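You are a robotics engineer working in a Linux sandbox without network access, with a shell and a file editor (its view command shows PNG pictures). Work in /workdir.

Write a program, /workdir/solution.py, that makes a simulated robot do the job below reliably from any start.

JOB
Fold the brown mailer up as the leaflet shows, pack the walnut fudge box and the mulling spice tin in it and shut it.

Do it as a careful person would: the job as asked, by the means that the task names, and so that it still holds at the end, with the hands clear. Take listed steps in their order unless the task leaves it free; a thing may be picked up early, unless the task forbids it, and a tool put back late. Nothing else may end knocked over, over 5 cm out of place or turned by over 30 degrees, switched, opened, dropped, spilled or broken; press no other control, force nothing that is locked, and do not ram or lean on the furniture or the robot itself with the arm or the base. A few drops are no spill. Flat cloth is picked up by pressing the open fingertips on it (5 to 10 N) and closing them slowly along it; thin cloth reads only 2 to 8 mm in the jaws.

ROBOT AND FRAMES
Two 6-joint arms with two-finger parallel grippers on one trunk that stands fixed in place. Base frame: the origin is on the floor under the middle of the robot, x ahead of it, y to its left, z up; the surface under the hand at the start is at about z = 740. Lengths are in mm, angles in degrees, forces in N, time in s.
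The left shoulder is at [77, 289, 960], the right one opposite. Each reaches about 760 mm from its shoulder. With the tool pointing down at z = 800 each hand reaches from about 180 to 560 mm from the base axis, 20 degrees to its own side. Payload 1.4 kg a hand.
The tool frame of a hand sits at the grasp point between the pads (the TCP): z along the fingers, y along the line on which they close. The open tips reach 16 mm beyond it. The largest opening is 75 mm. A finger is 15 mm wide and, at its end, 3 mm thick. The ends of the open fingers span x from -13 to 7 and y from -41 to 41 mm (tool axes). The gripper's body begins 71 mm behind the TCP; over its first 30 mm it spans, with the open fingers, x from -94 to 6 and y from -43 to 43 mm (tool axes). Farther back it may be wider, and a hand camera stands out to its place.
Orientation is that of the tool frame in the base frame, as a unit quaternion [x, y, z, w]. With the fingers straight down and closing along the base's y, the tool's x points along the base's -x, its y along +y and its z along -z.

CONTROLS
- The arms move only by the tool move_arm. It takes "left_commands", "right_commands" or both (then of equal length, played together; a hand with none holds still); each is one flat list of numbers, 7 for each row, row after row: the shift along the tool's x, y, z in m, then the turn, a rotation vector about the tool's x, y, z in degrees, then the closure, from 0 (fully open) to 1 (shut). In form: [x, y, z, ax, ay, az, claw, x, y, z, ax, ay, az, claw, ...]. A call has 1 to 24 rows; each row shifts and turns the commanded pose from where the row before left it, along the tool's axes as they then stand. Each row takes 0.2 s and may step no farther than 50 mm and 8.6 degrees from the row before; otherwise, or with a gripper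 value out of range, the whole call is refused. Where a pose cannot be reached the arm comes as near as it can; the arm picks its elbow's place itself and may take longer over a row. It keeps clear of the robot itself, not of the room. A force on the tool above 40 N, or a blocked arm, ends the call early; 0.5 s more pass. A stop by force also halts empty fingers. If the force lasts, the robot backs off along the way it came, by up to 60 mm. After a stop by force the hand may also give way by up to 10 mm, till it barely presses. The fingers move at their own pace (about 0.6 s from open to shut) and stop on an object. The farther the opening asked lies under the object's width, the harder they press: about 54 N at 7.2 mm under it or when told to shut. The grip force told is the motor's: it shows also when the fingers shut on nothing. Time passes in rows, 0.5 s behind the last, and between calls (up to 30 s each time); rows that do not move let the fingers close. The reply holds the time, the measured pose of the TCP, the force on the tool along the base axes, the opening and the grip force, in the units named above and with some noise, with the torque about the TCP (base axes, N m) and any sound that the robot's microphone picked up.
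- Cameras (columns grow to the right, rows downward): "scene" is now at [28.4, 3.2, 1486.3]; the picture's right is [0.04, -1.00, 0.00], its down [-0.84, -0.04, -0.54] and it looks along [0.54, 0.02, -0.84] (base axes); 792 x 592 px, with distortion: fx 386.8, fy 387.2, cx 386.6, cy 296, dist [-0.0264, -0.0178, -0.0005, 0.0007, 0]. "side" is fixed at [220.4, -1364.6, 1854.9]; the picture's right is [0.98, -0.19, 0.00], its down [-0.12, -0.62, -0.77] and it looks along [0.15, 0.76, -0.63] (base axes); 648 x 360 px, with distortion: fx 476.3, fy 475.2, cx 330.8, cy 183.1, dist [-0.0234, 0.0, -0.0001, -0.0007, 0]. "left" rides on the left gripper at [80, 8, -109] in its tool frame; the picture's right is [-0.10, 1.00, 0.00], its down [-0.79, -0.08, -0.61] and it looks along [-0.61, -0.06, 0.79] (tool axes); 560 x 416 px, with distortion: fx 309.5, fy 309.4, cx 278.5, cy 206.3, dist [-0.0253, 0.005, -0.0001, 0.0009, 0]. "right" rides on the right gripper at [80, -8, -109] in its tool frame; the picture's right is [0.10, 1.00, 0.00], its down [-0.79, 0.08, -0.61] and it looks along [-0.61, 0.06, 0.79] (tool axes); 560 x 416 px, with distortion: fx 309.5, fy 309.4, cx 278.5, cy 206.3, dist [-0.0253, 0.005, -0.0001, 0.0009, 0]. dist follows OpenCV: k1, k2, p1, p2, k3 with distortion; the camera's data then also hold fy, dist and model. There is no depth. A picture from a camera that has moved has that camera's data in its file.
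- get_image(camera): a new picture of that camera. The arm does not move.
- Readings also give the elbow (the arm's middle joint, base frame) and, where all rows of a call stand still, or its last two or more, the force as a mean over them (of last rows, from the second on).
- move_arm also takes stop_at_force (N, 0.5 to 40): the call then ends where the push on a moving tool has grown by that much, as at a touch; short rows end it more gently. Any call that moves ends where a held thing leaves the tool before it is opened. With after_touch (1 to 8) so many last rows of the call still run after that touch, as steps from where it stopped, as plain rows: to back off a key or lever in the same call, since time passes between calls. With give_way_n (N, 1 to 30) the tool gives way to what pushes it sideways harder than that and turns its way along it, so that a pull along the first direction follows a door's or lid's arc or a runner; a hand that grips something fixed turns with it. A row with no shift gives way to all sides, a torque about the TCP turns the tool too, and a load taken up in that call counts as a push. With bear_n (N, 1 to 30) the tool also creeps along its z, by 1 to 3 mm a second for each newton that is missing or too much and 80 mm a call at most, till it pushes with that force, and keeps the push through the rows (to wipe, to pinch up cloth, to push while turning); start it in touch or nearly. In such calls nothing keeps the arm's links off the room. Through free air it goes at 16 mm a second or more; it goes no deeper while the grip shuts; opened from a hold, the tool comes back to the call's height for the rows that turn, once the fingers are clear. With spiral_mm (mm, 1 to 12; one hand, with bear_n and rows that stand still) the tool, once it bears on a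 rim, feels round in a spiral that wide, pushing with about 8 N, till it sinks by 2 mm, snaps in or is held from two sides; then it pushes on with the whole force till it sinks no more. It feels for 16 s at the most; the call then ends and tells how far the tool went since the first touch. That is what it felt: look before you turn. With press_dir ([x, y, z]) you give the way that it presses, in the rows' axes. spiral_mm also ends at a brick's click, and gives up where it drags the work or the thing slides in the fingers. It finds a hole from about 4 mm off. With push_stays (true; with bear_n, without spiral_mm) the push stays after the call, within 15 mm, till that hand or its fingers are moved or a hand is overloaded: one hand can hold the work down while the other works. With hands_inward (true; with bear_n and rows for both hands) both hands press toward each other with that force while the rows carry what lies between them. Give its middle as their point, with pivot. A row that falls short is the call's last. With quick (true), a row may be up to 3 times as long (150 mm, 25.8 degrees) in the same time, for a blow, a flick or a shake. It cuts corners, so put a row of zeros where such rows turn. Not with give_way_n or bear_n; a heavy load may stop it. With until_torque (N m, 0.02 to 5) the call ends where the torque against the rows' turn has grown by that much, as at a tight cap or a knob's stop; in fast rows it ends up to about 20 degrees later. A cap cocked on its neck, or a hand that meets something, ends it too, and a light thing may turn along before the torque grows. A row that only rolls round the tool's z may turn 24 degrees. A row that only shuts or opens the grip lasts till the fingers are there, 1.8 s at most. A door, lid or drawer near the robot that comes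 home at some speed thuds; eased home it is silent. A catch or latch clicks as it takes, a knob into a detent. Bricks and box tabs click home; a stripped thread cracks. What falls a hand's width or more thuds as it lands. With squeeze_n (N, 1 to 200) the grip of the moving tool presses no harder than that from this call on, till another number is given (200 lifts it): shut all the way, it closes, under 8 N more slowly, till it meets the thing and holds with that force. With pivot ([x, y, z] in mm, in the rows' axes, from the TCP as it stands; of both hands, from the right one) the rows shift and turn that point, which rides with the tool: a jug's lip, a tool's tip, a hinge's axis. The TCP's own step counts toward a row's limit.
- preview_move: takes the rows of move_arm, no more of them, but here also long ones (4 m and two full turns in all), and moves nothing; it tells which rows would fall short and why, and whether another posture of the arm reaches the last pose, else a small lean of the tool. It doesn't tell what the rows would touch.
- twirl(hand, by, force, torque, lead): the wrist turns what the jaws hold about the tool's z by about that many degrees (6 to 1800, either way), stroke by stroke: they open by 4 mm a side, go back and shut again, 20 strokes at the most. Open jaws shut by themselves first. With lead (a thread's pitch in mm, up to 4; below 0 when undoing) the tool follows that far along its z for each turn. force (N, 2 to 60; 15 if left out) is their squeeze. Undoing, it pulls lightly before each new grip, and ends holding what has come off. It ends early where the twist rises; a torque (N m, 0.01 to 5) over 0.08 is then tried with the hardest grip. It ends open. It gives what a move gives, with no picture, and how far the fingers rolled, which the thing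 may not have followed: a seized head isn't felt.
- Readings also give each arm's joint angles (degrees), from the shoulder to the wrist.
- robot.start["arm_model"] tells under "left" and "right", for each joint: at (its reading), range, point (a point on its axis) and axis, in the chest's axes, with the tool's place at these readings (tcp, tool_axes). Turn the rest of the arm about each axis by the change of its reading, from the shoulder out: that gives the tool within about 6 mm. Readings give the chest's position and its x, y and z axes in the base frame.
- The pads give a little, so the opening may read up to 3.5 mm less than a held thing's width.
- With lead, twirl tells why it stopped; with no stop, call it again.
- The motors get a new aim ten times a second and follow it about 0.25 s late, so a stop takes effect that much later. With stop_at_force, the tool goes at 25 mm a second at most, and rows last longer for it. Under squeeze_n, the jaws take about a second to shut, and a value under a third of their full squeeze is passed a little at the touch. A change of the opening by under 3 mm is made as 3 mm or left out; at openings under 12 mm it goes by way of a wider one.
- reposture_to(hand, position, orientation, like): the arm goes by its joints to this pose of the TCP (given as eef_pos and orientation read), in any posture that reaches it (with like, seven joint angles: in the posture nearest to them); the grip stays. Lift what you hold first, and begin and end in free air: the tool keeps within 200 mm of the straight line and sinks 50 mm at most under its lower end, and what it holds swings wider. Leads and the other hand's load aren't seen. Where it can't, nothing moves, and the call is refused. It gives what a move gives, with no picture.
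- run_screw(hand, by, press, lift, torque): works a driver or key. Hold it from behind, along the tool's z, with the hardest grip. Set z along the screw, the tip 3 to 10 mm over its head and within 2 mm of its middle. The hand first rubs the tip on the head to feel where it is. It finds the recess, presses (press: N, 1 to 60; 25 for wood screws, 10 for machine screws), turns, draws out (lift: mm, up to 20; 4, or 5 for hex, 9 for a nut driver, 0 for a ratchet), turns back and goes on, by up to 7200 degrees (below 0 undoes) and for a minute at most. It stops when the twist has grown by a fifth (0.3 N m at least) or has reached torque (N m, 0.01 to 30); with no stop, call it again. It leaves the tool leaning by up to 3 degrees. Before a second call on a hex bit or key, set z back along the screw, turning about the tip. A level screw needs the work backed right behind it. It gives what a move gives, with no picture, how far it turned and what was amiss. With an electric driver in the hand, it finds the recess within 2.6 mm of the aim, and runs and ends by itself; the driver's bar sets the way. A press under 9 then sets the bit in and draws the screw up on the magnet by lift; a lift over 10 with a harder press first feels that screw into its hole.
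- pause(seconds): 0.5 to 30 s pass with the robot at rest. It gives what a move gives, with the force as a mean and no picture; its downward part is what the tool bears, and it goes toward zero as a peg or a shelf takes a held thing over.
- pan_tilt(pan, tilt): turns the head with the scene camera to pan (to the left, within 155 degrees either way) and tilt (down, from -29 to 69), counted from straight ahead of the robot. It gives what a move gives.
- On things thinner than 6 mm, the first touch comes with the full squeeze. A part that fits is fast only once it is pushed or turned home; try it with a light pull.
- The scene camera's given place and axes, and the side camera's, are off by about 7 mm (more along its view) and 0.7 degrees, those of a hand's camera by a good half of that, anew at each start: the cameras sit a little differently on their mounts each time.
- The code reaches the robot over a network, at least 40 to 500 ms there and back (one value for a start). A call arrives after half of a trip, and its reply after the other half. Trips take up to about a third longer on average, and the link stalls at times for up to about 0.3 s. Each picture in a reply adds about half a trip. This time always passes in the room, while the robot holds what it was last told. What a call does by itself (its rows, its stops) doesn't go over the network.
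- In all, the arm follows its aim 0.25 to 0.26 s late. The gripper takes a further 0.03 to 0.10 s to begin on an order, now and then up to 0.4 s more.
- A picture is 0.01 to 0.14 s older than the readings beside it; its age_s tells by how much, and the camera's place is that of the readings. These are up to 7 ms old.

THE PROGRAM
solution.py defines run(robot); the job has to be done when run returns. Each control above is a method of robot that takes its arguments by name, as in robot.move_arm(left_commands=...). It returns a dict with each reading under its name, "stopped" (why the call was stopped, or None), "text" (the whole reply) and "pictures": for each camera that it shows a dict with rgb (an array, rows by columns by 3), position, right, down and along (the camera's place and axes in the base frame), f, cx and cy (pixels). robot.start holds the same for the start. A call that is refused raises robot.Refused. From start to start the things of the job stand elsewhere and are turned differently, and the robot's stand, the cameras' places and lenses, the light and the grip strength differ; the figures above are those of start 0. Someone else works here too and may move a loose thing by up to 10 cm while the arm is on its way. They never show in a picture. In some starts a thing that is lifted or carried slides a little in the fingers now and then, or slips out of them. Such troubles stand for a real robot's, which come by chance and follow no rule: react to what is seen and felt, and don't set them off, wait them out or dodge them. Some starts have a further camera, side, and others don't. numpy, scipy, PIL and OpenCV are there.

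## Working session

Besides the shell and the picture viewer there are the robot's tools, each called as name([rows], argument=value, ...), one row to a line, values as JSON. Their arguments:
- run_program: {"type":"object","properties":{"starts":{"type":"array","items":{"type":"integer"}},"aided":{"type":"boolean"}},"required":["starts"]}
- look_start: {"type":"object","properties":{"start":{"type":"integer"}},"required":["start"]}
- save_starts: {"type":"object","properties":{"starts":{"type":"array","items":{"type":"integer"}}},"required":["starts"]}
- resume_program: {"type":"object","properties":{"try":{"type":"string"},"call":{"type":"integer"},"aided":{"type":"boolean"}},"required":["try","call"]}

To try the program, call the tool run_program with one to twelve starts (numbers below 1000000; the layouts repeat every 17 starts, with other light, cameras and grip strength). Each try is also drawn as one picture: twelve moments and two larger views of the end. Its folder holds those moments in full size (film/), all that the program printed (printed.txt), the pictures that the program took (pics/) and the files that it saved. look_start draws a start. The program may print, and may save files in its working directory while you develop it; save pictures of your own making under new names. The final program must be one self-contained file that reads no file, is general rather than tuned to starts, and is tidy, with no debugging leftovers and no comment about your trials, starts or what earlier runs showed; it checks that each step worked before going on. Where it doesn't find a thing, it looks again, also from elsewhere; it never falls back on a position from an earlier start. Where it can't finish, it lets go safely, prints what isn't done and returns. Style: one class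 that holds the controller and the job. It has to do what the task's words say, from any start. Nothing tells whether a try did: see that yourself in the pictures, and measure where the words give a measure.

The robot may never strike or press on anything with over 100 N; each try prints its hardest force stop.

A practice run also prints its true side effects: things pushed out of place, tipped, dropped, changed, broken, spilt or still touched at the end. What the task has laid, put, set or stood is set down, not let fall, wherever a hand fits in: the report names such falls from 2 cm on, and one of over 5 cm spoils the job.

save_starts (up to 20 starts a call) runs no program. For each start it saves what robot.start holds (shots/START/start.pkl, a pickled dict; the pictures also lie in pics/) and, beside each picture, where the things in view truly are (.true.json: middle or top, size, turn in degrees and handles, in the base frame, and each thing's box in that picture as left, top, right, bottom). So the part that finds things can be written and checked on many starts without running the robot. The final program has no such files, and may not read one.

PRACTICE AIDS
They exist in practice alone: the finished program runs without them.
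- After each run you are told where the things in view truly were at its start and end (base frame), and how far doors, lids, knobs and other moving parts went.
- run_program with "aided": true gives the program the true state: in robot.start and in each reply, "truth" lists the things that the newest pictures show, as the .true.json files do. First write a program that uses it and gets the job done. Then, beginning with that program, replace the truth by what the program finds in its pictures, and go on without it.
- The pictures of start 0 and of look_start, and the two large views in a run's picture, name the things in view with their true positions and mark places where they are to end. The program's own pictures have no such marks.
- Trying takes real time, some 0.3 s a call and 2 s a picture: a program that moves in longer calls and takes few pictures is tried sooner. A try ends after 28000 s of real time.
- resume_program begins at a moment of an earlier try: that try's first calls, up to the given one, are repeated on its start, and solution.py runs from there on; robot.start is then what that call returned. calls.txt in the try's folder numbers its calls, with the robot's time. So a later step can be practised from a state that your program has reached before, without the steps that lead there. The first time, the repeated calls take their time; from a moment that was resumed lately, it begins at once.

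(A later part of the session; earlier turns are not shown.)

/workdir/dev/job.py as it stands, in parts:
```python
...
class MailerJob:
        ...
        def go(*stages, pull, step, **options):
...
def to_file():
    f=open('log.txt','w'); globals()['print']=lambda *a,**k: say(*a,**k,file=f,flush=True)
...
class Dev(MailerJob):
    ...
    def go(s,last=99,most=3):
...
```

```bash
cd /workdir; cat src/1_arm.py; cat dev/full.py; cat dev/mk.sh; cat dev/go.sh; ls dev
```

```text
    def __init__(self, robot):
        self.robot = robot
        self.reply = robot.start
        self.model, self.mount, self.error, self.miss = {}, {}, {}, dict.fromkeys(NAME, np.inf)
        self.command, self.key, self.joints, self.trim = {}, {}, {}, {}
        chest = np.array([0, 0, robot.start['chest position'][2]])
        for hand, name in NAME.items():
            arm = robot.start['arm_model'][name]
            self.model[hand] = dict(
                at=np.array(arm['at'], float)[JOINTS], range=np.array(arm['range'], float)[JOINTS],
                point=np.array(arm['point'], float)[JOINTS] + chest,
                axis=[unit(arm['axis'][j]) for j in JOINTS],
                tool=pose(arm['tcp'] + chest, nearest_rotation(np.array(arm['tool_axes']).T)))
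            self.mount[hand] = inverse(self.reading(hand)) @ self.given_pose(robot.start['pictures'][name])
            self.error[hand] = TYPICAL.copy()
            self.rebase(hand)
        self.random = {hand: np.random.default_rng(1) for hand in NAME}
        self.scene_fix = np.eye(4)
        self.box = self.bench = self.home = on_table(370, 0)
        self.folds = dict.fromkeys(panel_frames({}), 0.)
        self.cargo, self.lying, self.held, self.stowed, self.doubted = {}, {}, {}, {}, set()
        self.heard, self.clicked = '', set()

    # ---------------------------------------------------------------- kinematics

    def chain(self, hand, q):
        """The tool's pose as the motors would read it, with the joints' places and axes."""
        arm, matrix, points, axes = self.model[hand], np.eye(4), [], []
        for point, axis, angle in zip(arm['point'], arm['axis'], q - arm['at']):
            points.append(place(matrix, point))
            axes.append(matrix[:3, :3] @ axis)
            spin = turn(axis * angle)
            matrix = matrix @ pose(point - spin @ point, spin)
        return matrix @ arm['tool'], np.array(points), np.array(axes)

    def torques(self, hand, q, force):
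        """The joints' torques (N m) from the arm's weight and from a force on the fingertips."""
        tool, points, axes = self.chain(hand, q)
        middles = [*(points[1:4] + points[2:5]) / 2, points[5], place(tool, [-35, 0, -95])]
        weights = -9.81 * np.array([0, 1.2, 1., .45, .35, .75])
        beyond = np.cumsum(weights[::-1])[::-1]
        moments = np.cumsum((np.vstack([points[0], middles]) * weights[:, None])[::-1], 0)[::-1]
        levers = moments - points * beyond[:, None]
        weight = axes[:, 0] * levers[:, 1] - axes[:, 1] * levers[:, 0]
        load = wrench(force)
        return weight / 1000, (np.cross(axes, place(tool, TIP) - points) @ load[:3] + axes @ load[3:]) / 1000

    def sag(self, hand, q, force=(0, 0, 0)):
        """How far the links lie from the motors' angles under their load."""
        torque = sum(self.torques(hand, q, force))
        return FLEX * torque + PLAY * np.tanh(torque / .05)

    def base(self, hand, error):
        shoulder = self.model[hand]['point'][1] * [0, 0, 1]
        return pose(shoulder + error[6:9], turn([*error[9:11], 0])) @ pose(-shoulder)

    def true_pose(self, hand, q, force=(0, 0, 0)):
        error = self.error[hand]
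        return self.base(hand, error) @ self.chain(hand, q + error[:6] + self.sag(hand, q, force))[0]

    def solve(self, hand, goal, q):
        """The joint angles near q at which the motors read the goal, and how far they miss it."""
        weight, limits = np.array([1, 1, 1, 3.5, 3.5, 3.5]), self.model[hand]['range']
        for _ in range(60):
            tool, points, axes = self.chain(hand, q)
            miss = np.r_[goal[:3, 3] - tool[:3, 3], turn_of(goal[:3, :3] @ tool[:3, :3].T)] * weight
            if np.linalg.norm(miss) < .03:
                break
            jacobian = np.vstack([np.radians(np.cross(axes, tool[:3, 3] - points)).T, axes.T]) * weight[:, None]
            step = np.linalg.solve(jacobian.T @ jacobian + .008 * np.eye(6), jacobian.T @ miss)
            q = np.clip(q + step * min(1, 20 / np.abs(step).max()), limits[:, 0] - 12, limits[:, 1] + 12)
        return q, np.linalg.norm(miss)

    def motors_for(self, hand, goal, q=None, force=(0, 0, 0)):
        """The motor angles that truly bring the tool to the goal, and their least room to a limit."""
        error, limits = self.error[hand], self.model[hand]['range']
        q = np.array([20, 30, 90, 50, 90, 0.]) if q is None else q
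        links, miss = self.solve(hand, inverse(self.base(hand, error)) @ goal, q + error[:6])
        q = links - error[:6]
        q = q - self.sag(hand, q, force)
        room = min((q - limits[:, 0]).min(), (limits[:, 1] - q).min(), q[2] - STRAIGHT)
        return q, room if miss < .5 else -99

    def reaches(self, hand, goals, room):
        return all(self.motors_for(hand, goal)[1] > room for goal in goals)

    def reading(self, hand):
        name = NAME[hand]
        return pose(self.reply[name + '_eef_pos'], Rotation.from_quat(self.reply[name + '_orientation']).as_matrix())

    def motors(self, hand):
        return self.solve(hand, self.reading(hand), np.array(self.reply[NAME[hand] + '_joint angles'])[JOINTS])[0]

    def where(self, hand):
        """Where the tool truly is."""
        return self.true_pose(hand, self.motors(hand), self.key[hand].force)

    def trail(self, hand):
        """How far the fingertips are from where they were sent."""
        return np.linalg.norm(place(self.where(hand), TIP) - place(self.key[hand].pose, TIP))

    def felt(self, hand):
        return np.array(self.reply[NAME[hand] + '_ft_force'])

    def opening(self, hand):
        return self.reply[NAME[hand] + '_width']

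    def squeeze(self, hand):
        return self.reply[NAME[hand] + '_grasp_force']

    # ---------------------------------------------------------------- motion

    def rebase(self, hand):
        """Go on from where the hand has got to."""
        self.command[hand], self.joints[hand], self.trim[hand] = self.reading(hand), self.motors(hand), np.zeros(6)
        width = self.key[hand].width if hand in self.key else self.opening(hand)
        self.key[hand] = Key(self.true_pose(hand, self.joints[hand]), width)

    def play(self, rows, **options):
        """Send each hand through its rows, each a waypoint with the motor angles that reach it.

        What slips from between the jaws does not end the move; the steps feel for that themselves."""
        count, done = max(map(len, rows.values())), 0
        while done < count:
            commands = {}
            for hand, path in rows.items():
                numbers = []
                for key, q in (path + path[-1:] * count)[done:min(done + 24, count)]:
                    give = np.degrees(self.torques(hand, q, key.force)[1] / STIFFNESS)
                    limits = self.model[hand]['range']
                    aim = self.chain(hand, np.clip(q - give + self.trim[hand], limits[:, 0] + .3, limits[:, 1] - .3))[0]
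                    step = twist_of(inverse(self.command[hand]) @ aim)
                    step /= max(1, np.linalg.norm(step[:3]) / 49, np.linalg.norm(step[3:]) / 8.4)
                    numbers += [*step[:3] / 1000, *step[3:], np.clip(1 - key.width / OPEN, 0, 1)]
                    self.command[hand], self.key[hand], self.joints[hand] = self.command[hand] @ twist(step), key, q
                commands[NAME[hand] + '_commands'] = [float(number) for number in numbers]
            try:
                self.reply = self.robot.move_arm(**commands, **options)
            except self.robot.Refused as refusal:
                self.reply = {**self.reply, 'stopped': str(refusal), 'text': ''}
            text = self.reply['text']
            self.heard += ''.join(re.findall(r'heard: (.*)', text))
            if 'left the tool' in text:
                done += int(re.search(r'in row (\d+)', text)[1])
                count = max(count, done + 3)
                rows = {hand: rows.get(hand, [(self.key[hand], self.joints[hand])]) for hand in NAME}
                self.command = {hand: self.reading(hand) for hand in NAME}
            elif self.reply['stopped'] or 'out of reach' in text:
                for hand in NAME if self.reply['stopped'] else rows:
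                    self.rebase(hand)
                raise Stuck(f"a move was cut short ({self.reply['stopped'] or 'out of reach'})")
            else:
                done += 24

    def rows(self, hand, keys, step, by_joints):
        """Cut the way through the waypoints into rows of about the given length."""
        path, last, q = [], self.key[hand], self.joints[hand]
        for key in keys if isinstance(keys, list) else [keys]:
            key = key if isinstance(key, Key) else Key(key)
            key = key._replace(width=last.width if key.width is None else key.width, force=wrench(key.force))
            start, (end, room) = q, self.motors_for(hand, key.pose, q, key.force)
            if room < 0 and by_joints:
                end, room = self.motors_for(hand, key.pose, None, key.force)
            if room < 0:
                raise Stuck(f'the {NAME[hand]} hand cannot reach its goal')
            ends = place(last.pose, TIP), place(key.pose, TIP)
            lowest = min(place(at, HULL)[:, 2].min() for at in (last.pose, key.pose)) - 8
            spin = turn_of(last.pose[:3, :3].T @ key.pose[:3, :3])
            needs = [np.linalg.norm(ends[1] - ends[0]) / step, np.linalg.norm(spin) / min(6, step * .7),
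                     np.abs(end - start).max() / 5 * by_joints,
                     np.linalg.norm((key.force - wrench(last.force))[:3]) / 8, 1]
            for share in np.linspace(0, 1, int(np.ceil(max(needs) - 1e-6)) + 1)[1:]:
                force = (1 - share) * wrench(last.force) + share * key.force
                if by_joints:
                    q = start + share * (end - start)
                    while place(self.true_pose(hand, q), HULL)[:, 2].min() < lowest:
                        q[1] -= .5
                    goal = self.true_pose(hand, q)
                else:
                    axes = last.pose[:3, :3] @ turn(spin * share)
                    goal = pose(ends[0] + share * (ends[1] - ends[0]) - axes @ TIP, axes)
                q, room = self.motors_for(hand, goal, q, force)
                if room < 0:
                    raise Stuck(f'the {NAME[hand]} hand cannot follow its way')
                path.append((Key(goal, last.width + share * (key.width - last.width), force), q))
            last = key
        return path

    def move(self, ways, step=8, by_joints=False, **options):
        """Move the hands through their waypoints, in straight lines unless by_joints is set."""
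        self.play({hand: self.rows(hand, keys, step, by_joints) for hand, keys in ways.items()}, **options)

    def travel(self, ways):
        """Move the hands through free air, and name their last poses outright, since rows add up to an error."""
        for hand in ways:
            self.trim[hand] = np.zeros(6)
        self.move(ways, 35, by_joints=True)
        for hand in ways:
            aim, like = self.command[hand], self.reply[NAME[hand] + '_joint angles']
            self.dbg_drift(hand)
            with suppress(self.robot.Refused):
                self.reply = self.robot.reposture_to(hand=NAME[hand], position=aim[:3, 3].tolist(), like=list(like),
                                                     orientation=Rotation.from_matrix(aim[:3, :3]).as_quat().tolist())
            self.dbg_drift(hand, True)

    def hold(self, hands, rows=2, width=None, **options):
        """Stand still for some rows, with the jaws going to the given opening."""
        keys = {hand: self.key[hand] if width is None else self.key[hand]._replace(width=width) for hand in hands}
        self.play({hand: [(key, self.joints[hand])] * rows for hand, key in keys.items()}, **options)

    def settle(self, hands):
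        """Make up for what the joints trail their command by."""
        for hand in hands:
            self.trim[hand] = np.clip(self.trim[hand] + self.joints[hand] - self.motors(hand), -3, 3)
        self.hold(hands, 1)

    def park(self, hands=(LEFT, RIGHT), width=None):
        goals = {hand: pose([280, 430 * hand, 960], DOWN) for hand in hands}
        ways = {hand: Key(goal, width) for hand, goal in goals.items()
                if not np.allclose(goal, self.key[hand].pose, atol=.05)}
        if ways:
            self.travel(ways)

    def spot(self, side, point, axes=DOWN, tip=TIP):
        """The tool's pose with its tip at a point of the mailer, given for the left side."""
        mirror = np.diag([1., side, 1])
        axes = mirror @ axes @ mirror
        return self.box @ pose(mirror @ point - axes @ (mirror @ tip), axes)

    def against(self, side, panel, folds, point, axes, away, gap=0., force=0., width=0.):
        """The waypoint at which the fingers, drawn from a point in the direction away, just touch a panel's outside.

        The panel, the folds, the point and the directions are given for the left side."""
        key = (panel, 0 if panel in WHOLE else LEFT)
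        frame = panel_frames({(name, 0 if name in WHOLE else LEFT): angle for name, angle in folds.items()})[key]
        surface = place(inverse(frame) @ pose(point - axes @ TIP, axes), finger_surface(width))
        way, shift = frame[:3, :3].T @ unit(away), 60.
        while shift > -60:
            moved = surface + way * shift
            if (moved[within(panel_corners(*key), moved), 2] > 0).any():
                break
            shift -= .25 if shift < 20 else 1
        goal = self.spot(side, point + unit(away) * (shift + gap), axes)
        return Key(goal, width, self.box[:3, :3] @ (unit(away) * [1, side, 1]) * force)
def run(robot):
    to_file(); Dev(robot,STATE).go()
#!/bin/bash
# usage: mk.sh experiment.py [state file]
cd /workdir; cat src/[0-8]*.py dev/harness.py > solution.py
if [ -n "$2" ]; then echo "STATE='$(cat $2)'" >> solution.py; else echo "STATE=None" >> solution.py; fi
cat $1 >> solution.py; cat src/[0-8]*.py dev/harness.py > dev/job.py; python3 -c "import ast;ast.parse(open('solution.py').read())"
#!/bin/bash
# go.sh RUNsSTART STATE LAST : build for a resume, and tell the call number
d=$(ls -d /workdir/runs/${1/s/_start}); (echo "LAST=$3"; cat /workdir/dev/s4.py; [ -n "$4" ] && echo "$4") > /workdir/tmp/x.py
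/workdir/dev/mk.sh tmp/x.py $d/state_$2.txt; echo $(basename $d) $(grep -h "^== $2:" $d/log.txt $d/printed.txt 2>/dev/null)
a1.py
a2.py
a3.py
a4.py
a5.py
a6.py
a7.py
a8.py
a9.py
dry.py
e10.py
e11.py
e12.py
e13.py
e14.py
e15.py
e16.py
e17.py
e18.py
e19.py
e2.py
e20.py
e21.py
e22.py
e23.py
e24.py
e25.py
e26.py
e27.py
e28.py
e29.py
e3.py
e30.py
e31.py
e32.py
e33.py
e4.py
e5.py
e6.py
e7.py
e8.py
e9.py
ed.py
fake.py
final.py
fit.py
full.py
geo.py
go.sh
harness.py
job.py
lg.py
lib.py
mk.sh
p10.py
p2.py
p3.py
p4.py
p5.py
p6.py
p7.py
p8.py
p9.py
patch1.py
pp.py
s4.py
sheet.py
t1.py
t10.py
t11.py
t12.py
t13.py
t14.py
t15.py
t16.py
t17.py
t18.py
t2.py
t20.py
t3.py
t4.py
t5.py
t6.py
t7.py
t8.py
t9.py
t_tmp.py
v1.py
v2.py
v3.py
v4.py
v5.py
v6.py
v7.py
vis.py
w1.py
w2.py
x1.py
x2.py
x3.py
y1.py
y2.py
```

```bash
cd /workdir; cat dev/harness.py; cat dev/s4.py; cat dev/final.py
```

```text
# ======================================================================== DEV
import pickle, base64, time, zlib
np.set_printoptions(precision=1, suppress=True, linewidth=170)
say=print; THINGS={LEFT:FUDGE,RIGHT:TIN}
def to_file():
    f=open('log.txt','w'); globals()['print']=lambda *a,**k: say(*a,**k,file=f,flush=True)
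class Spy:
    def __init__(s, robot, n=0):
        s.t=0; s.r=robot; s.start=robot.start; s.n=n; s.truth={}; s.seen=[]; s.Refused=robot.Refused; s.note(robot.start)
    def note(s,r):
        for t in r.get('truth') or []: s.truth[t['name'].replace('brown mailer ','')]=t
        s.seen=[t['name'].replace('brown mailer ','') for t in r.get('truth') or []]; s.t=r.get('time_s',getattr(s,'t',0))
    def __getattr__(s,name):
        def call(**kw):
            r=getattr(s.r,name)(**kw); s.n+=1; s.note(r)
            odd=[l for l in r['text'].split('\n') if l and not any(l.startswith(x) for x in ('time_s','left_','right_','chest','head','left joints','right joints'))]
            odd=[re.sub(r'\(the readings.*|; the commanded.*|the force on the tool passed its limit','',l) for l in odd if not l.startswith('stops so far')]
            if odd and name!='get_image': print('  [%d]'%s.n,' | '.join(odd)[:200])
            return r
        return call
class Dev(MailerJob):
    def __init__(s, robot, state=None):
        s.pics=[]
        if state is None: MailerJob.__init__(s, Spy(robot))
        else:
            d=pickle.loads(zlib.decompress(base64.b64decode(state))); s.robot=Spy(robot,d.pop('_n')); s.robot.truth={**d.pop('_truth'),**s.robot.truth}; s.lying={}; s.heard=''; s.clicked=set(); s.folds={}; s.__dict__.update(d); s.cargo=dict(THINGS); s.stowed={}; s.key={h:Key(*k) for h,k in s.key.items()}; s.reply=robot.start
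    def mark(s,name):
        s.hold([LEFT],1)
        d={k:v for k,v in s.__dict__.items() if k not in('robot','reply','pics','cargo','stowed') and not k.startswith('dbg')}; d['key']={h:tuple(k) for h,k in s.key.items()}; d['_n']=s.robot.n; d['_truth']=s.robot.truth
        open(f'state_{name}.txt','w').write(base64.b64encode(zlib.compress(pickle.dumps(d))).decode()); print(f'== {name}: call {s.robot.n} t={s.robot.t} cpu={time.process_time():.0f}')
    def look(s,hand=None):
        p=MailerJob.look(s,hand); s.pics.append({**{k:v for k,v in p.items() if k not in('light','tint','red','brown','pale')},'n':s.robot.n,'hand':hand,'box':s.box,'truth':dict(s.robot.truth),'seen':s.robot.seen,'tools':{h:(s.where(h),s.opening(h)) for h in NAME},'q':{h:s.motors(h) for h in NAME}}); return p
    def dump(s): pickle.dump(s.pics,open('pics.pkl','wb'))
    def show(s,h,tag=''):
        W=inverse(s.box)@s.where(h); K=inverse(s.box)@s.key[h].pose
        print(f'{s.robot.n} {tag} {NAME[h][0]} tip',place(W,TIP),'err',place(W,TIP)-place(K,TIP),'rot',turn_of(W[:3,:3]@K[:3,:3].T),'F',s.felt(h),'w',s.opening(h),'g',s.reply[NAME[h]+'_grasp_force'])
    def angles(s,tag=''):
        ab=lambda n:''.join(w[0] for w in n.split()) if ' ' in n else n
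        m=s.robot.truth.get('brown mailer'); last=s.__dict__.setdefault('dbg_last',{}); out=[]
        b=np.array([*m['centre'][:2],m['yaw']+90,m['tilt']])
        if 'box' not in last or np.abs(b-last['box']).max()>=2: last['box']=b; out.append('box'+str(b.round().astype(int).tolist()))
        for n,t in sorted(s.robot.truth.items()):
            if 'now' in t and n in s.robot.seen and abs(t['now']-last.get(n,0))>=2: last[n]=t['now']; out.append(f"{ab(n)}={t['now']:.0f}")
        print(s.robot.n,tag,' '.join(out),end=' ')
    def true_box(s):
        if type(s.robot.r).__name__=='Fake' and s.box is not None: return s.box
        m=s.robot.truth['brown mailer']; return pose([m['centre'][0],m['centre'][1],TABLE],rz(m['yaw']+90))
    def true_things(s):
        for h,t in THINGS.items():
            m=s.robot.truth[t.name]; s.lying[h]=pose([*m['centre'][:2],TABLE],rz(m['yaw']))
    def items(s,tag=''): print(tag,[(s.robot.truth[t.name]['centre'],s.robot.truth[t.name]['yaw'],s.robot.truth[t.name]['tilt']) for t in THINGS.values()])
    def dbg(s,tag,hands=(LEFT,RIGHT)):
        if s.has_truth(): s.angles(tag)
        else: print(s.robot.n,tag,end='')
        B=inverse(getattr(s,'world',np.eye(4))@s.true_box() if s.has_truth() else s.box)
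        print('|',' '.join(f"{NAME[h][0]}"+'/'.join(str([round(x) if i<2 else round(x,1) for i,x in enumerate(place(B@s.where(h),[5,k*(s.opening(h)/2+1.2),16]).tolist())]) for k in ((1,-1) if s.opening(h)>8 else (0,)))+f" F{s.felt(h).round().astype(int).tolist()} w{s.opening(h):.0f} g{s.reply[NAME[h]+'_grasp_force']:.0f}" for h in hands).replace(', ',','))
    def dbg_drift(s,h,after=False):
        if not after: s.dbg_was=s.reading(h); return
        d=twist_of(inverse(s.dbg_was)@s.reading(h)); e=twist_of(inverse(s.command[h])@s.reading(h))
        if np.linalg.norm(d[:3])>3 or np.linalg.norm(d[3:])>1 or np.linalg.norm(e[:3])>7: print('   drift',NAME[h],d.round(1).tolist(),'left',round(np.linalg.norm(e[:3]),1))
    def dbg_note(s,t): print('  ',t)
    def has_truth(s): return 'brown mailer' in s.robot.truth
    def dbg_off(s,box):
        if not s.has_truth(): return ''
        T=s.true_box()
        if not hasattr(s,'world'): s.world=pose((box[:3,3]-T[:3,3]))
        return 'off'+str(twist_of(inverse(s.world@T)@box)[[0,1,5]])
    def dbg_survey(s,p,fitted,share):
        f=' '.join(f"{''.join(w[0] for w in k[0].split()) if ' ' in k[0] else k[0]}{' LR'[k[1]].strip()}={v:.0f}" for k,v in s.folds.items() if abs(v)>=1 and k[0] not in('top','inner'))
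        new=[w for w in f.split() if w not in getattr(s,'dbg_f','').split()]; s.dbg_f=f
        if s.has_truth(): s.angles('true')
        print(f'survey {share:.2f} {s.dbg_off(s.box)}',*new)
    def dbg_thing(s,h,at,clear):
        t=s.robot.truth.get(THINGS[h].name); e=''
        if t and hasattr(s,'world'): e=twist_of(inverse(s.world@on_table(*t['centre'][:2],t['yaw']))@at)[[0,1,5]]; e[2]=(e[2]+90)%180-90; e=f"off{e} z{t['centre'][2]} tilt{t['tilt']}"
        print(f'   thing {NAME[h]} {at[:2,3]} clear {clear:.2f} {e}')
    def attempt(s,name,action,check):
        print('##',name)
        if getattr(s,'dbg_in',0): return MailerJob.attempt(s,name,action,check)
        s.tries=0; s.dbg_in=1
        def act():
            s.tries+=1
            if s.tries>s.most: raise SystemExit
            action()
        MailerJob.attempt(s,name,act,check); s.dbg_in=0; s.done+=1; s.log.append(f"{s.done}:{s.tries}"); s.mark(str(s.done))
    def go(s,last=99,most=3):
        s.most=most
        try:
            if not hasattr(s,'done'): s.done=0; s.log=[]; s.park(); s.find_blank(); print('blank',s.box[:2,3],twist_of(s.scene_fix),s.dbg_off(s.box))
            for step in s.steps()[s.done:last]: s.attempt(*step)
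        except Stuck as e: print('STUCK',e)
        except SystemExit: print('GAVE UP')
        except Exception: import traceback; say(traceback.format_exc()[-600:])
        s.dump(); print('LOG',' '.join(s.log),'t',s.robot.t); say('LOG',' '.join(x for x in s.log if not x.endswith(':1')),'done',s.done,'t',s.robot.t)
def run(robot):
    to_file(); Dev(robot,STATE).go(LAST)
"""build the final solution.py from src/, and report leftovers"""
import glob,re,ast,os
os.chdir('/workdir')
s=''.join(open(f).read().rstrip('\n')+'\n'+('' if f.endswith('0_head.py') else '') for f in sorted(glob.glob('src/[0-8]*.py')))
s=''.join(l for l in s.splitlines(True) if not re.match(r'\s*self\.(dbg|show)',l))
s=re.sub(r'(?<!\n)\n(    # -----)',r'\n\n\1',s)
s=re.sub(r'(?<!\n)\n(    (?:def |@static))',lambda m:'\n\n'+m[1],s).replace('@staticmethod\n\n','@staticmethod\n')
s+='\n\ndef run(robot):\n    MailerJob(robot).run()\n'
open('solution.py','w').write(s)
t=ast.parse(s)
assert 'dbg' not in s
for i,l in enumerate(s.split('\n'),1):
    if len(l)>120: print('long',i,len(l),l.strip()[:60])
words=re.findall(r'\w+',s)
for n in ast.walk(t):
    if isinstance(n,ast.FunctionDef):
        if words.count(n.name)<2 and n.name!='__init__': print('unused def',n.name)
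        loads={x.id for x in ast.walk(n) if isinstance(x,ast.Name) and isinstance(x.ctx,ast.Load)}
        for x in ast.walk(n):
            name=x.id if isinstance(x,ast.Name) else x.arg if isinstance(x,ast.arg) else None
            if name and name not in loads and name not in('_','self'): print('unused var',n.name,name)
    if isinstance(n,ast.alias) and words.count((n.asname or n.name).split('.')[0])<2: print('unused import',n.name)
    if isinstance(n,ast.Attribute) and isinstance(n.ctx,ast.Store) and words.count(n.attr)<2: print('unused attr',n.attr)
for n in t.body:
    if isinstance(n,ast.Assign):
        for x in ast.walk(n.targets[0]):
            if isinstance(x,ast.Name) and words.count(x.id)<2: print('unused const',x.id)
print(len(s.split('\n')),'lines')
```

```bash
cd /workdir; cat src/2_see.py
```

```text
    # ---------------------------------------------------------------- pictures

    @staticmethod
    def given_pose(picture):
        axes = np.column_stack([picture['right'], picture['down'], picture['along']])
        return pose(picture['position'], nearest_rotation(axes))

    def look(self, hand=None):
        """A picture from a hand's camera, or else the head's, with the camera's true pose."""
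        name = NAME.get(hand, 'scene')
        reply = self.robot.get_image(camera=name)
        self.reply, picture = {**self.reply, **reply}, dict(reply['pictures'][name])
        if hand:
            picture['pose'] = self.where(hand) @ self.mount[hand] @ twist(self.error[hand][11:17])
        else:
            picture['pose'] = self.given_pose(picture) @ self.scene_fix
        return self.develop(picture)

    def develop(self, picture):
        """Add a picture's colours relative to the table's, and maps of how light, brown, red and pale it is."""
        smooth = gaussian_filter(picture['rgb'].astype(np.float32), (.7, .7, 0)) + 6
        points = grid(np.arange(200, 640, 10), np.arange(-600, 601, 10), [TABLE])
        colours = np.stack([self.sample(picture, smooth[..., k], points) for k in range(3)], -1)
        colours = colours[colours[:, 1] > .6 * np.percentile(colours[colours[:, 1] > 0, 1], 80)]
        warmth = colours[:, 0] / colours[:, 1]
        red, green, blue = np.moveaxis(smooth / np.median(colours[warmth <= np.percentile(warmth, 40)], 0), -1, 0)
        picture.update(light=(red + green + blue) / 3, tint=red - blue, red=np.log(red / green) / .5,
                       brown=np.clip(np.log(red / blue) / .14 - .7, 0, 1), pale=np.log(blue) / .16)
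        return picture

    @staticmethod
    def project(picture, points, camera=None):
        local = place(inverse(picture['pose'] if camera is None else camera), points)
        x, y = np.moveaxis(local[..., :2] / np.maximum(local[..., 2:], 1e-3), -1, 0)
        k1, k2, p1, p2 = picture.get('dist', [0] * 4)[:4]
        r2 = np.minimum(x * x + y * y, 2.5)
        gain = 1 + k1 * r2 + k2 * r2 * r2
        column = (x * gain + 2 * p1 * x * y + p2 * (r2 + 2 * x * x)) * picture['f'] + picture['cx']
        row = (y * gain + p1 * (r2 + 2 * y * y) + 2 * p2 * x * y) * picture.get('fy', picture['f']) + picture['cy']
        return np.stack([column, row], -1)

    def sample(self, picture, values, points):
        """A map's values where the picture shows the points, and zero for points out of view."""
        pixels = self.project(picture, points)
        return map_coordinates(values, [pixels[..., 1], pixels[..., 0]], order=1)

    def search(self, picture, values, outline, outward, start, reach, swing, inset=0, steps=(9, 3, 1), tall=False):
        """The pose on the table, near the start, at which a map falls most across an outline, and the least fall.

        The outline has a row of points for each of its sides. On a tall thing the map may also fall at its foot."""
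        def probe(points, way):
            return self.sample(picture, values, place(at, points + outward * way) + shifts[:, None, None])

        for step in steps:
            margin, pitch = 2 + step * .6, np.degrees(step / np.linalg.norm(outline[..., :2], axis=-1).mean())
            shifts, found = grid(*[np.arange(-(reach // step), reach // step + 1) * step] * 2, [0]), []
            for yaw in np.arange(-(swing // pitch), swing // pitch + 1) * pitch:
                at = start @ pose([0, 0, 0], rz(yaw))
                inside, outside = probe(outline, -max(margin, inset)), probe(outline, margin)
                if tall:
                    outside = np.minimum(outside, probe(outline * [1, 1, 0], margin))
                falls = np.tanh(inside - outside).mean(-1)
                scores = falls.min(1) + falls.mean(1)
                found.append((scores.max(), pose(shifts[scores.argmax()]) @ at, falls[scores.argmax()].min()))
            _, start, fall = max(found, key=lambda entry: entry[0])
            reach, swing = step * 1.4, pitch * 1.4
        return start, fall

    def spot_thing(self, picture, thing, near, reach, on_edge=False):
        """A thing's likeliest pose within reach of a given one, and how clearly it shows there, up to 1.

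        From close by, a frame printed on it is the better mark, since the hand's shadow does not hide it.
        In a wide search it has to outdo the table, or a gap between dark things could pass for it."""
        values = np.maximum(picture[thing.look], -.4 if reach > 100 else -np.inf)
        outward = np.array([[[1, 0, 0]], [[-1, 0, 0]], [[0, 1, 0]], [[0, -1, 0]]])
        outline = outward + np.cross(outward, [0, 0, 1]) * np.linspace(-.75, .75, 7)[:, None]
        if on_edge:
            outline = outline * [thing.length / 2, thing.height / 2, 0] + [0, 0, thing.width]
            return self.search(picture, np.maximum(values, 0), outline, outward, near, reach, 90, tall=True)
        if thing.frame and np.linalg.norm((picture['pose'] - near)[:3, 3]) < 260:
            light = np.log(picture['light'])
            ink = maximum_filter(grey_closing(light, 7) - light, 5) / .25
            outline = outline * [thing.length / 2 - thing.frame - 3, thing.width / 2 - thing.frame - 3, 0]
            return self.search(picture, ink, outline + [0, 0, thing.height], -outward, near, reach, 45, 3, (2, 1))
        outline = outline * [thing.length / 2, thing.width / 2, 0] + outward * (thing.height - thing.level) / 2.5
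        return self.search(picture, values, outline + [0, 0, thing.level], outward, near, reach, 90, 13)

    def card_edges(self, picture, camera, points, outward, reach):
        """Where brown gives way to the table near each point: pixels, their normals, and which count."""
        pixels = self.project(picture, points, camera)
        across = self.project(picture, points + outward, camera) - pixels
        along = self.project(picture, points + np.cross(outward, points - camera[:3, 3]) / 300, camera) - pixels
        along /= np.linalg.norm(along, axis=1)[:, None] + 1e-9
        across -= along * (across * along).sum(1)[:, None]
        across /= np.linalg.norm(across, axis=1)[:, None] + 1e-9
        steps = np.arange(-reach - 4, reach + 4.1, .5)
        probes = pixels[:, None] + across[:, None] * steps[:, None]
        light, tint = (map_coordinates(picture[name], [probes[..., 1], probes[..., 0]], order=1, mode='nearest')
                       for name in ('light', 'tint'))
        fall = np.roll(tint, 2, 1) - np.roll(tint, -2, 1)
        sharp = fall / (np.roll(light, 4, 1) + .15)
        sharp[:, :8] = sharp[:, -8:] = 0
        index, best = np.arange(len(points)), np.clip(sharp.argmax(1), 8, len(steps) - 9)
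        before, peak, after = (sharp[index, best + k] for k in (-1, 0, 1))
        offset = steps[best] + np.clip(.25 * (before - after) / np.minimum(before - 2 * peak + after, -1e-6), -.5, .5)
        size = picture['rgb'].shape[1::-1]
        good = (place(inverse(camera), points)[:, 2] > 20) & ((pixels > 4) & (pixels < np.array(size) - 5)).all(1)
        good &= (peak > .07) & (light[index, best + 8] > .35 * light[index, best - 6]) & (light[index, best - 6] > .15)
        return pixels + across * offset[:, None], across, good

    def sight_blank(self, picture, reaches=(36, 28, 20, 12, 6, 3, 3)):
        """The camera's pose in the flat blank's frame, the weight of that fit, and its count of edge points."""
        camera = inverse(self.box) @ picture['pose']
        _, points, outward = silhouette(camera[:3, 3], {}, 4)
        for reach in reaches:
            edges, across, good = self.card_edges(picture, camera, points, outward, reach)

            def misses(x):
                pixels = self.project(picture, points[good], camera @ twist(x))
                return np.r_[((pixels - edges[good]) * across[good]).sum(1), x * np.repeat([.02, .07], 3)]

            fit = least_squares(misses, np.zeros(6), loss='cauchy', f_scale=max(.5, reach / 6))
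            camera = camera @ twist(fit.x)
        slopes = np.column_stack([(misses(step) - misses(0 * step)) / 1e-3 for step in np.eye(6) * 1e-3])
        spread = np.linalg.inv(slopes.T @ slopes) * 1.5 ** 2 + np.diag(np.repeat([.3, .09], 3) ** 2)
        matched = np.abs(fit.fun[:-6]) < 1
        return camera, np.linalg.cholesky(np.linalg.inv(spread)).T, matched.sum() * (matched.sum() > .6 * good.sum())

    def spot_mailer(self, picture, near, reach, swing):
        """The mailer's rough pose, within a reach and a swing of a given one."""
        numbers, flat, outward = silhouette(place(inverse(near), picture['pose'][:3, 3]), self.folds, 30)
        points = on_panels(self.folds, numbers, flat)
        return self.search(picture, picture['brown'], points[None], outward[None], near, reach, swing)[0]

    def fit_mailer(self, picture, box, reaches=(6, 4, 2.5, 2)):
        """The mailer's pose and folds that put its outline on the picture's edges, and the share that fits."""
        folds = dict(self.folds)
        free = [key for key in folds if key[0] in ('back', 'lid', 'tuck', 'wing')]
        for reach in reaches:
            camera = inverse(box) @ picture['pose']
            numbers, flat, outward = silhouette(camera[:3, 3], folds, 5)
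            edges, across, good = self.card_edges(picture, camera, on_panels(folds, numbers, flat), outward, reach)

            def misses(x):
                points = place(pose([*x[:2], 0], rz(x[2])),
                               on_panels({**folds, **dict(zip(free, x[3:]))}, numbers, flat))
                off = ((self.project(picture, points, camera) - edges) * across).sum(1)
                return np.r_[off[good], x[:3] / 20, (x[3:] - [self.folds[key] for key in free]) / 8]

            fit = least_squares(misses, np.r_[0, 0, 0, [folds[key] for key in free]], loss='cauchy',
                                f_scale=max(.6, reach / 4), ftol=1e-4)
            box, folds = box @ pose([*fit.x[:2], 0], rz(fit.x[2])), {**folds, **dict(zip(free, fit.x[3:]))}
        return box, folds, (np.abs(fit.fun[:good.sum()]) < 1).sum() / len(good)

    def best_folds(self, picture, choices):
        """Of several changes to the folds, the one whose panels best explain the picture's colour and shading.

        Where the picture hardly tells them apart, the first one stands."""
        eye, swept = place(inverse(self.box), picture['pose'][:3, 3]), []
        frames = [panel_frames({**self.folds, **choice}) for choice in choices]
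        for key in frames[0]:
            if not all(np.allclose(frames[0][key], other[key]) for other in frames):
                swept += [place(other[key], np.pad(panel_corners(*key), ((0, 0), (0, 1)))) for other in frames]
        swept = np.vstack(swept)
        swept = eye + (swept - eye) * (eye[2] / (eye[2] - swept[:, 2:]))
        low, high = swept.min(0) - 8, swept.max(0) + 8
        pitch = max(1.5, np.sqrt(np.prod((high - low)[:2]) / 6000))
        points = grid(np.arange(low[0], high[0], pitch), np.arange(low[1], high[1], pitch), [0])
        brown, light = (self.sample(picture, picture[name], place(self.box, points)) for name in ('brown', 'light'))
        shade, costs = np.log(light + .1), []
        for choice in choices:
            panels = panels_met(eye, points, {**self.folds, **choice})
            uneven = [np.minimum(np.abs(shade[panels == k] - np.median(shade[panels == k])), .6).sum()
                      for k in np.unique(panels[panels >= 0])]
            costs.append(np.abs(brown - (panels >= 0)).sum() + sum(uneven))
        self.dbg_costs = np.array(costs) * pitch ** 2
        costs[0] -= 100 / pitch ** 2
        return choices[int(np.argmin(costs))]

    def peek(self, hand, target, leans=(12, 0, -15), distance=330):
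        """A picture of a point from a hand's camera, taken from above and from the hand's own side."""
        for swing, lean in product((80, 55, 30, 0), leans):
            axes = rz(-swing * hand) @ ry(-lean) @ DOWN
            camera = target - axes @ ry(14) @ self.mount[hand][:3, 2] * distance
            goal = pose(camera - axes @ self.mount[hand][:3, 3], axes)
            if place(goal, HULL)[:, 0].min() > 190 and self.reaches(hand, [goal], 4):
                self.travel({hand: [Key(goal, OPEN)] * 2})
                break
        picture = self.look(hand)
        self.park([hand])
        return picture

    def views(self, target):
        """Pictures of a point, from the head first, and then from each hand in turn."""
        yield self.look()
        for hand in sorted(NAME, key=lambda hand: -hand * target[1]):
            yield self.peek(hand, target, distance=400)

    def find_blank(self):
        """Find the flat blank, and use it to correct the pose of the head's camera."""
        for pan, tilt in (8, 60), (-20, 55), (30, 55):
            self.reply = self.robot.pan_tilt(pan=pan, tilt=tilt)
            picture = self.look()
            self.box = self.spot_mailer(picture, on_table(380, 0), 240, 75)
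            camera, _, count = self.sight_blank(picture, (8, 5, 3, 3))
            if count > 200:
                self.scene_fix = inverse(self.given_pose(picture)) @ self.box @ camera
                self.bench = on_table(np.clip(380, self.box[0, 3] - 90, self.box[0, 3] + 75), 0)
                return
        raise Stuck('the blank is not in sight')

    def survey(self, *scans):
        """Find the mailer anew. Each scan lists changes to its folds, the expected one first; take the one seen."""
        for scan in scans:
            self.folds.update(scan[0])
        for picture in self.views(self.box[:3, 3]):
            before = self.box, dict(self.folds)
            for near, reach, swing in (self.box, 125, 35), (self.home, 300, 90):
                self.box = near
                for _ in range(3):
                    rough = self.spot_mailer(picture, self.box, reach, swing)
                    self.box, fitted, share = self.fit_mailer(picture, rough)
                    folds = dict(self.folds)
                    for scan in scans:
                        self.folds.update(self.best_folds(picture, scan))
                    if folds == self.folds:
                        break
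                self.dbg_survey(picture, fitted, share)
                if share > .5:
                    if self.folds['back', 0] > 30 and not any(map(self.stands, NAME)):
                        self.folds['back', 0] = fitted['back', 0] - 1
                    return
                self.box, self.folds = before[0], dict(before[1])
        raise Stuck('the mailer is not in sight')

    def refit(self):
        """Follow the small shifts that the mailer makes under the hands."""
        box, _, share = self.fit_mailer(self.look(), self.box)
        self.dbg_note(f'refit {share:.2f} shift {twist_of(inverse(self.box) @ box)[[0, 1, 5]]} {self.dbg_off(box)}')
        if share > .35:
            self.box = box

    def approach(self, ways):
        """Bring the hands near the mailer, and make sure that it has not been moved meanwhile."""
        self.travel(ways)
        picture = self.look()
        there, _, share = self.fit_mailer(picture, self.spot_mailer(picture, self.box, 125, 35), (4, 2))
        if apart(there, self.box) > 12 and share > max(.3, self.fit_mailer(picture, self.box, (2,))[2] + .1):
            raise Stuck('the mailer has been moved')

    def share_things(self):
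        """Give each thing to the hand on whose side it shows."""
        picture = self.look()
        self.cargo = max(({LEFT: FUDGE, RIGHT: TIN}, {LEFT: TIN, RIGHT: FUDGE}), key=lambda cargo: sum(
            self.spot_thing(picture, thing, on_table(410, 370 * hand), 260)[1] ** 3 for hand, thing in cargo.items()))

    def find_thing(self, hand):
        """Find a hand's thing on the table: from the head, lying flat or on its edge, or else from that hand."""
        def sightings():
            picture, search = self.look(), (self.cargo[hand], on_table(410, 370 * hand), 260)
            yield self.spot_thing(picture, *search)
            yield self.spot_thing(picture, *search, on_edge=True)
            for x, y in (400, 350), (400, 520), (520, 300), (300, 250):
                yield self.spot_thing(self.peek(hand, np.array([x, y * hand, TABLE])), *search)

        for at, clear in sightings():
            self.dbg_thing(hand, at, clear)
            if clear > .62:
                self.lying[hand] = at
                return
        raise Stuck(f'the {self.cargo[hand].name} is not in sight')
```

```bash
cd /workdir; cat > tmp/x.py <<'E'
def run(robot):
    to_file(); Dev(robot,STATE).go(10,2)
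E
dev/mk.sh tmp/x.py
```

```text
(no output)
```

run_program(starts=[131], aided=true)

```text
start 131: the program ran to its end; ended at 643 s after 353 calls; force stops 0; side effects: none; picture: runs/089_start131/film.png
truly, at the start (base frame, mm): brown mailer middle [325.0, 164.0, 741.0], turned -85.0 degrees; walnut fudge box middle [372.0, 461.0, 750.0], turned -97.0 degrees; brown mailer inside top [329.0, 165.0, 743.0], turned -85.0 degrees; mulling spice tin middle [345.0, -169.0, 749.0], turned -118.0 degrees; brown mailer right front ear middle [247.0, 36.0, 741.0], turned to -0.0 degrees (shut 90.0, open 0.0); brown mailer right outer wall middle [336.0, 35.0, 741.0], turned to -0.0 degrees (shut 90.0, open 0.0); brown mailer right wall top middle [339.0, 0.0, 741.0], turned to 0.0 degrees (shut 90.0, open 0.0); brown mailer right inner wall middle [342.0, -34.0, 741.0], turned to 0.0 degrees (shut 90.0, open 0.0); brown mailer front wall middle [235.0, 157.0, 741.0], turned to 0.0 degrees (shut 90.0, open 0.0); brown mailer right back ear middle [424.0, 51.0, 741.0], turned to 0.0 degrees (shut 90.0, open 0.0); brown mailer left wall top middle [311.0, 329.0, 741.0], turned to 0.0 degrees (shut 90.0, open 0.0); brown mailer left inner wall middle [308.0, 363.0, 741.0], turned to 0.0 degrees (shut 90.0, open 0.0); brown mailer back wall middle [415.0, 172.0, 741.0], turned to -0.0 degrees (shut 90.0, open 0.0); brown mailer left outer wall middle [314.0, 294.0, 741.0], turned to -0.0 degrees (shut 90.0, open 0.0); brown mailer left front ear middle [226.0, 277.0, 741.0], turned to -0.0 degrees (shut 90.0, open 0.0); brown mailer left back ear middle [403.0, 293.0, 741.0], turned to 0.0 degrees (shut 90.0, open 0.0)
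truly, at the end (base frame, mm): brown mailer middle [402.0, 2.0, 741.0], turned -88.0 degrees; walnut fudge box middle [372.0, 461.0, 750.0], turned -97.0 degrees; brown mailer inside top [406.0, 2.0, 743.0], turned -88.0 degrees; mulling spice tin middle [348.0, -374.0, 749.0], turned 180.0 degrees; teal t-shirt middle [556.0, -429.0, 774.0], its own corners (two of the hem, then the upper outer ends) [[557.0, -498.0, 742.0], [557.0, -441.0, 741.0], [650.0, -401.0, 741.0], [475.0, -488.0, 745.0]], the middle of its top edge [562.0, -338.0, 741.0], 21% lying open; brown mailer right wall top middle [406.0, -93.0, 805.0], turned to 81.0 degrees (shut 90.0, open 0.0); brown mailer right lid wing middle [472.0, -105.0, 863.0], turned to -10.9 degrees (shut 90.0, open 0.0); brown mailer right front ear middle [373.0, -95.0, 772.0], turned to 89.5 degrees (shut 90.0, open 0.0); brown mailer left lid wing middle [460.0, 114.0, 863.0], turned to -5.0 degrees (shut 90.0, open 0.0); brown mailer right outer wall middle [406.0, -97.0, 773.0], turned to 89.6 degrees (shut 90.0, open 0.0); brown mailer left wall top middle [398.0, 97.0, 805.0], turned to 83.1 degrees (shut 90.0, open 0.0); brown mailer right inner wall middle [406.0, -90.0, 775.0], turned to 98.3 degrees (shut 90.0, open 0.0); brown mailer left front ear middle [365.0, 95.0, 772.0], turned to 89.5 degrees (shut 90.0, open 0.0); brown mailer left outer wall middle [398.0, 100.0, 773.0], turned to 89.6 degrees (shut 90.0, open 0.0); brown mailer right back ear middle [439.0, -92.0, 772.0], turned to 89.5 degrees (shut 90.0, open 0.0); brown mailer left inner wall middle [398.0, 93.0, 774.0], turned to 96.2 degrees (shut 90.0, open 0.0)
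truly, parts that move: brown mailer right front ear turns from 90 (shut) to 0 (open) degrees: -0 at the start, -11.1 to 161 on the way, 89.5 at the end; brown mailer right outer wall turns from 90 (shut) to 0 (open) degrees: -0 at the start, -0.1 to 90.5 on the way, 89.6 at the end; brown mailer right wall top turns from 90 (shut) to 0 (open) degrees: 0 at the start, 0 to 81.6 on the way, 81 at the end; brown mailer right inner wall turns from 90 (shut) to 0 (open) degrees: 0 at the start, 0 to 108.8 on the way, 98.3 at the end; brown mailer front wall turns from 90 (shut) to 0 (open) degrees: 0 at the start, 0 to 141.5 on the way, 89.3 at the end; brown mailer right back ear turns from 90 (shut) to 0 (open) degrees: 0 at the start, -2.1 to 156.4 on the way, 89.5 at the end; brown mailer left wall top turns from 90 (shut) to 0 (open) degrees: 0 at the start, 0 to 99.4 on the way, 83.1 at the end; brown mailer left inner wall turns from 90 (shut) to 0 (open) degrees: 0 at the start, 0 to 101.8 on the way, 96.2 at the end
LOG  done 10 t 643.1
```

```bash
cd /workdir; sed -n '/^## lock the right/,$p' runs/089_start131/log.txt | cut -c1-230; echo; grep -h " tilt \| under " runs/08[2-5]*/log.txt | cut -c1-200 | head -60
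```

```text
## lock the right side wall
   refit 0.66 shift [-0.7 -0.2  0.2] off[0.4 0.9 0.3]
285 tilt box[399, 2, 0, 6] fw=83 low=3 | l[-59,51,33.3] F[1,-1,-1] w2 g31 r[-13,-240,8.8] F[1,-1,-1] w0 g5
287 under box[399, 5, 1, 0] fw=88 low=1 riw=4 row=7 rwt=4 | l[-59,47,19.4] F[-1,4,20] w2 g31 r[-16,-215,5.3] F[2,-2,-1] w0 g5
288 side row=83 | r[-16,-107,85.0] F[0,-2,1] w0 g5
289 bent rbe=96 rfe=96 riw=66 row=90 rwt=36 | r[2,-55,65.0]/[2,-99,35.6] F[-4,-5,6] w50 g5
297 clamped bw=62 fw=84 lbe=90 rfe=90 riw=59 rwt=43 | l[36,93,34.5] F[0,1,0] w2 g31
298 propped bw=92 rbe=90 | l[26,92,19.1] F[-1,0,17] w2 g31
299 eased bw=86 | l[26,93,22.1] F[-2,1,2] w2 g31
301 low box[401, 6, 1, 0] riw=76 row=88 rwt=80 | r[19,-67,19.3]/[19,-102,17.0] F[0,0,2] w32 g1
  [302] stopped in row 6 (right hand): the held thing left the tool
303 risen box[401, 3, 1, 1] riw=98 rwt=74 | r[18,-83,25.3]/[18,-101,24.9] F[1,2,-2] w15 g4
304 shut riw=109 rwt=71 | r[18,-89,24.6]/[18,-100,24.6] F[1,1,-1] w8 g60
306 pressed riw=103 rwt=77 | r[21,-89,17.3]/[21,-101,17.3] F[-4,0,11] w10 g5
  [307] heard: click, click
307 pressed riw=99 rwt=82 | r[22,-87,17.0]/[22,-99,16.9] F[-2,1,22] w10 g5
310 off box[402, 1, 2, 0] lbe=88 | r[18,-71,94.7]/[16,-118,94.7] F[0,0,-3] w44 g0
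317 true  survey 0.88 off[1.4 1.4 0.4] front=89 back=89 outerR=90
== 9: call 318 t=584.1 cpu=35
## lock the left side wall
   refit 0.67 shift [-0.4  0.2  0.1] off[1.  1.6 0.5]
331 tilt box[400, -2, 2, 4] bw=91 fw=89 | l[-14,245,9.7] F[0,0,-2] w0 g46 r[-57,-48,32.5] F[1,1,-1] w2 g31
333 under box[401, 0, 2, 0] lbe=82 liw=4 low=9 lwt=5 | l[-16,213,7.6] F[0,2,-2] w0 g46 r[-56,-46,20.4] F[0,-1,8] w2 g31
334 side lbe=89 low=81 | l[-15,109,85.3] F[-1,1,1] w0 g46
335 bent liw=12 low=90 lwt=81 | l[0,102,34.3]/[0,54,65.9] F[0,1,-1] w54 g0
337 low liw=56 lwt=99 | l[19,102,16.9]/[20,68,19.5] F[-2,0,3] w32 g1
338 risen liw=92 lwt=78 | l[18,100,22.0]/[18,81,22.9] F[0,-1,0] w17 g14
339 shut box[402, 2, 3, 1] liw=102 | l[20,100,22.6]/[20,89,22.7] F[0,-3,-4] w9 g59
  [341] heard: click, click
341 pressed lwt=80 | l[21,100,16.3]/[22,88,16.4] F[-3,-1,10] w10 g6
342 pressed liw=98 | l[22,98,15.0]/[22,86,15.3] F[-1,0,21] w10 g6
345 off liw=96 lwt=83 | l[21,119,94.5]/[21,73,94.9] F[0,-1,-2] w44 g0
352 true  survey 0.91 off[1.5 1.  0.8] outerL=90
== 10: call 353 t=643.1 cpu=37
LOG 1:1 2:1 3:1 4:1 5:1 6:1 7:1 8:1 9:1 10:1 t 643.1

312 tilt box[390, -2, -1, 6] fw=83 low=3 | l[-59,53,34.0] F[1,-2,0] w2 g30 r[-12,-240,9.5] F[-2,0,0] w0 g21
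314 under box[391, 0, -1, 0] fw=87 riw=4 row=8 rwt=4 | l[-60,48,20.6] F[0,1,15] w2 g30 r[-12,-213,6.6] F[1,-2,-1] w0 g21
358 tilt box[395, -7, 2, 4] bw=90 fw=89 | l[-15,245,9.0] F[1,1,-1] w0 g42 r[-58,-50,32.3] F[0,1,-2] w2 g33
360 under box[397, -6, 2, 0] liw=4 low=9 | l[-17,214,7.0] F[0,1,0] w0 g42 r[-59,-46,20.2] F[-1,-1,12] w2 g33
278 tilt box[405, 0, 0, 6] fw=81 | l[-57,48,34.1] F[0,0,-1] w2 g26 r[-16,-245,8.6] F[0,-1,0] w0 g45
280 under box[405, 8, 2, 0] fw=88 | l[-58,45,20.4] F[-1,6,23] w2 g26 r[-20,-228,2.9] F[0,-4,0] w0 g45
324 tilt box[406, -9, 1, 4] bw=91 fw=89 | l[-11,243,9.0] F[-1,-1,0] w0 g45 r[-59,-50,32.3] F[1,1,-2] w2 g31
326 under box[407, -8, 1, 0] liw=4 low=9 lwt=5 | l[-13,212,5.1] F[1,1,-1] w0 g45 r[-59,-47,20.3] F[-2,-2,10] w2 g32
```

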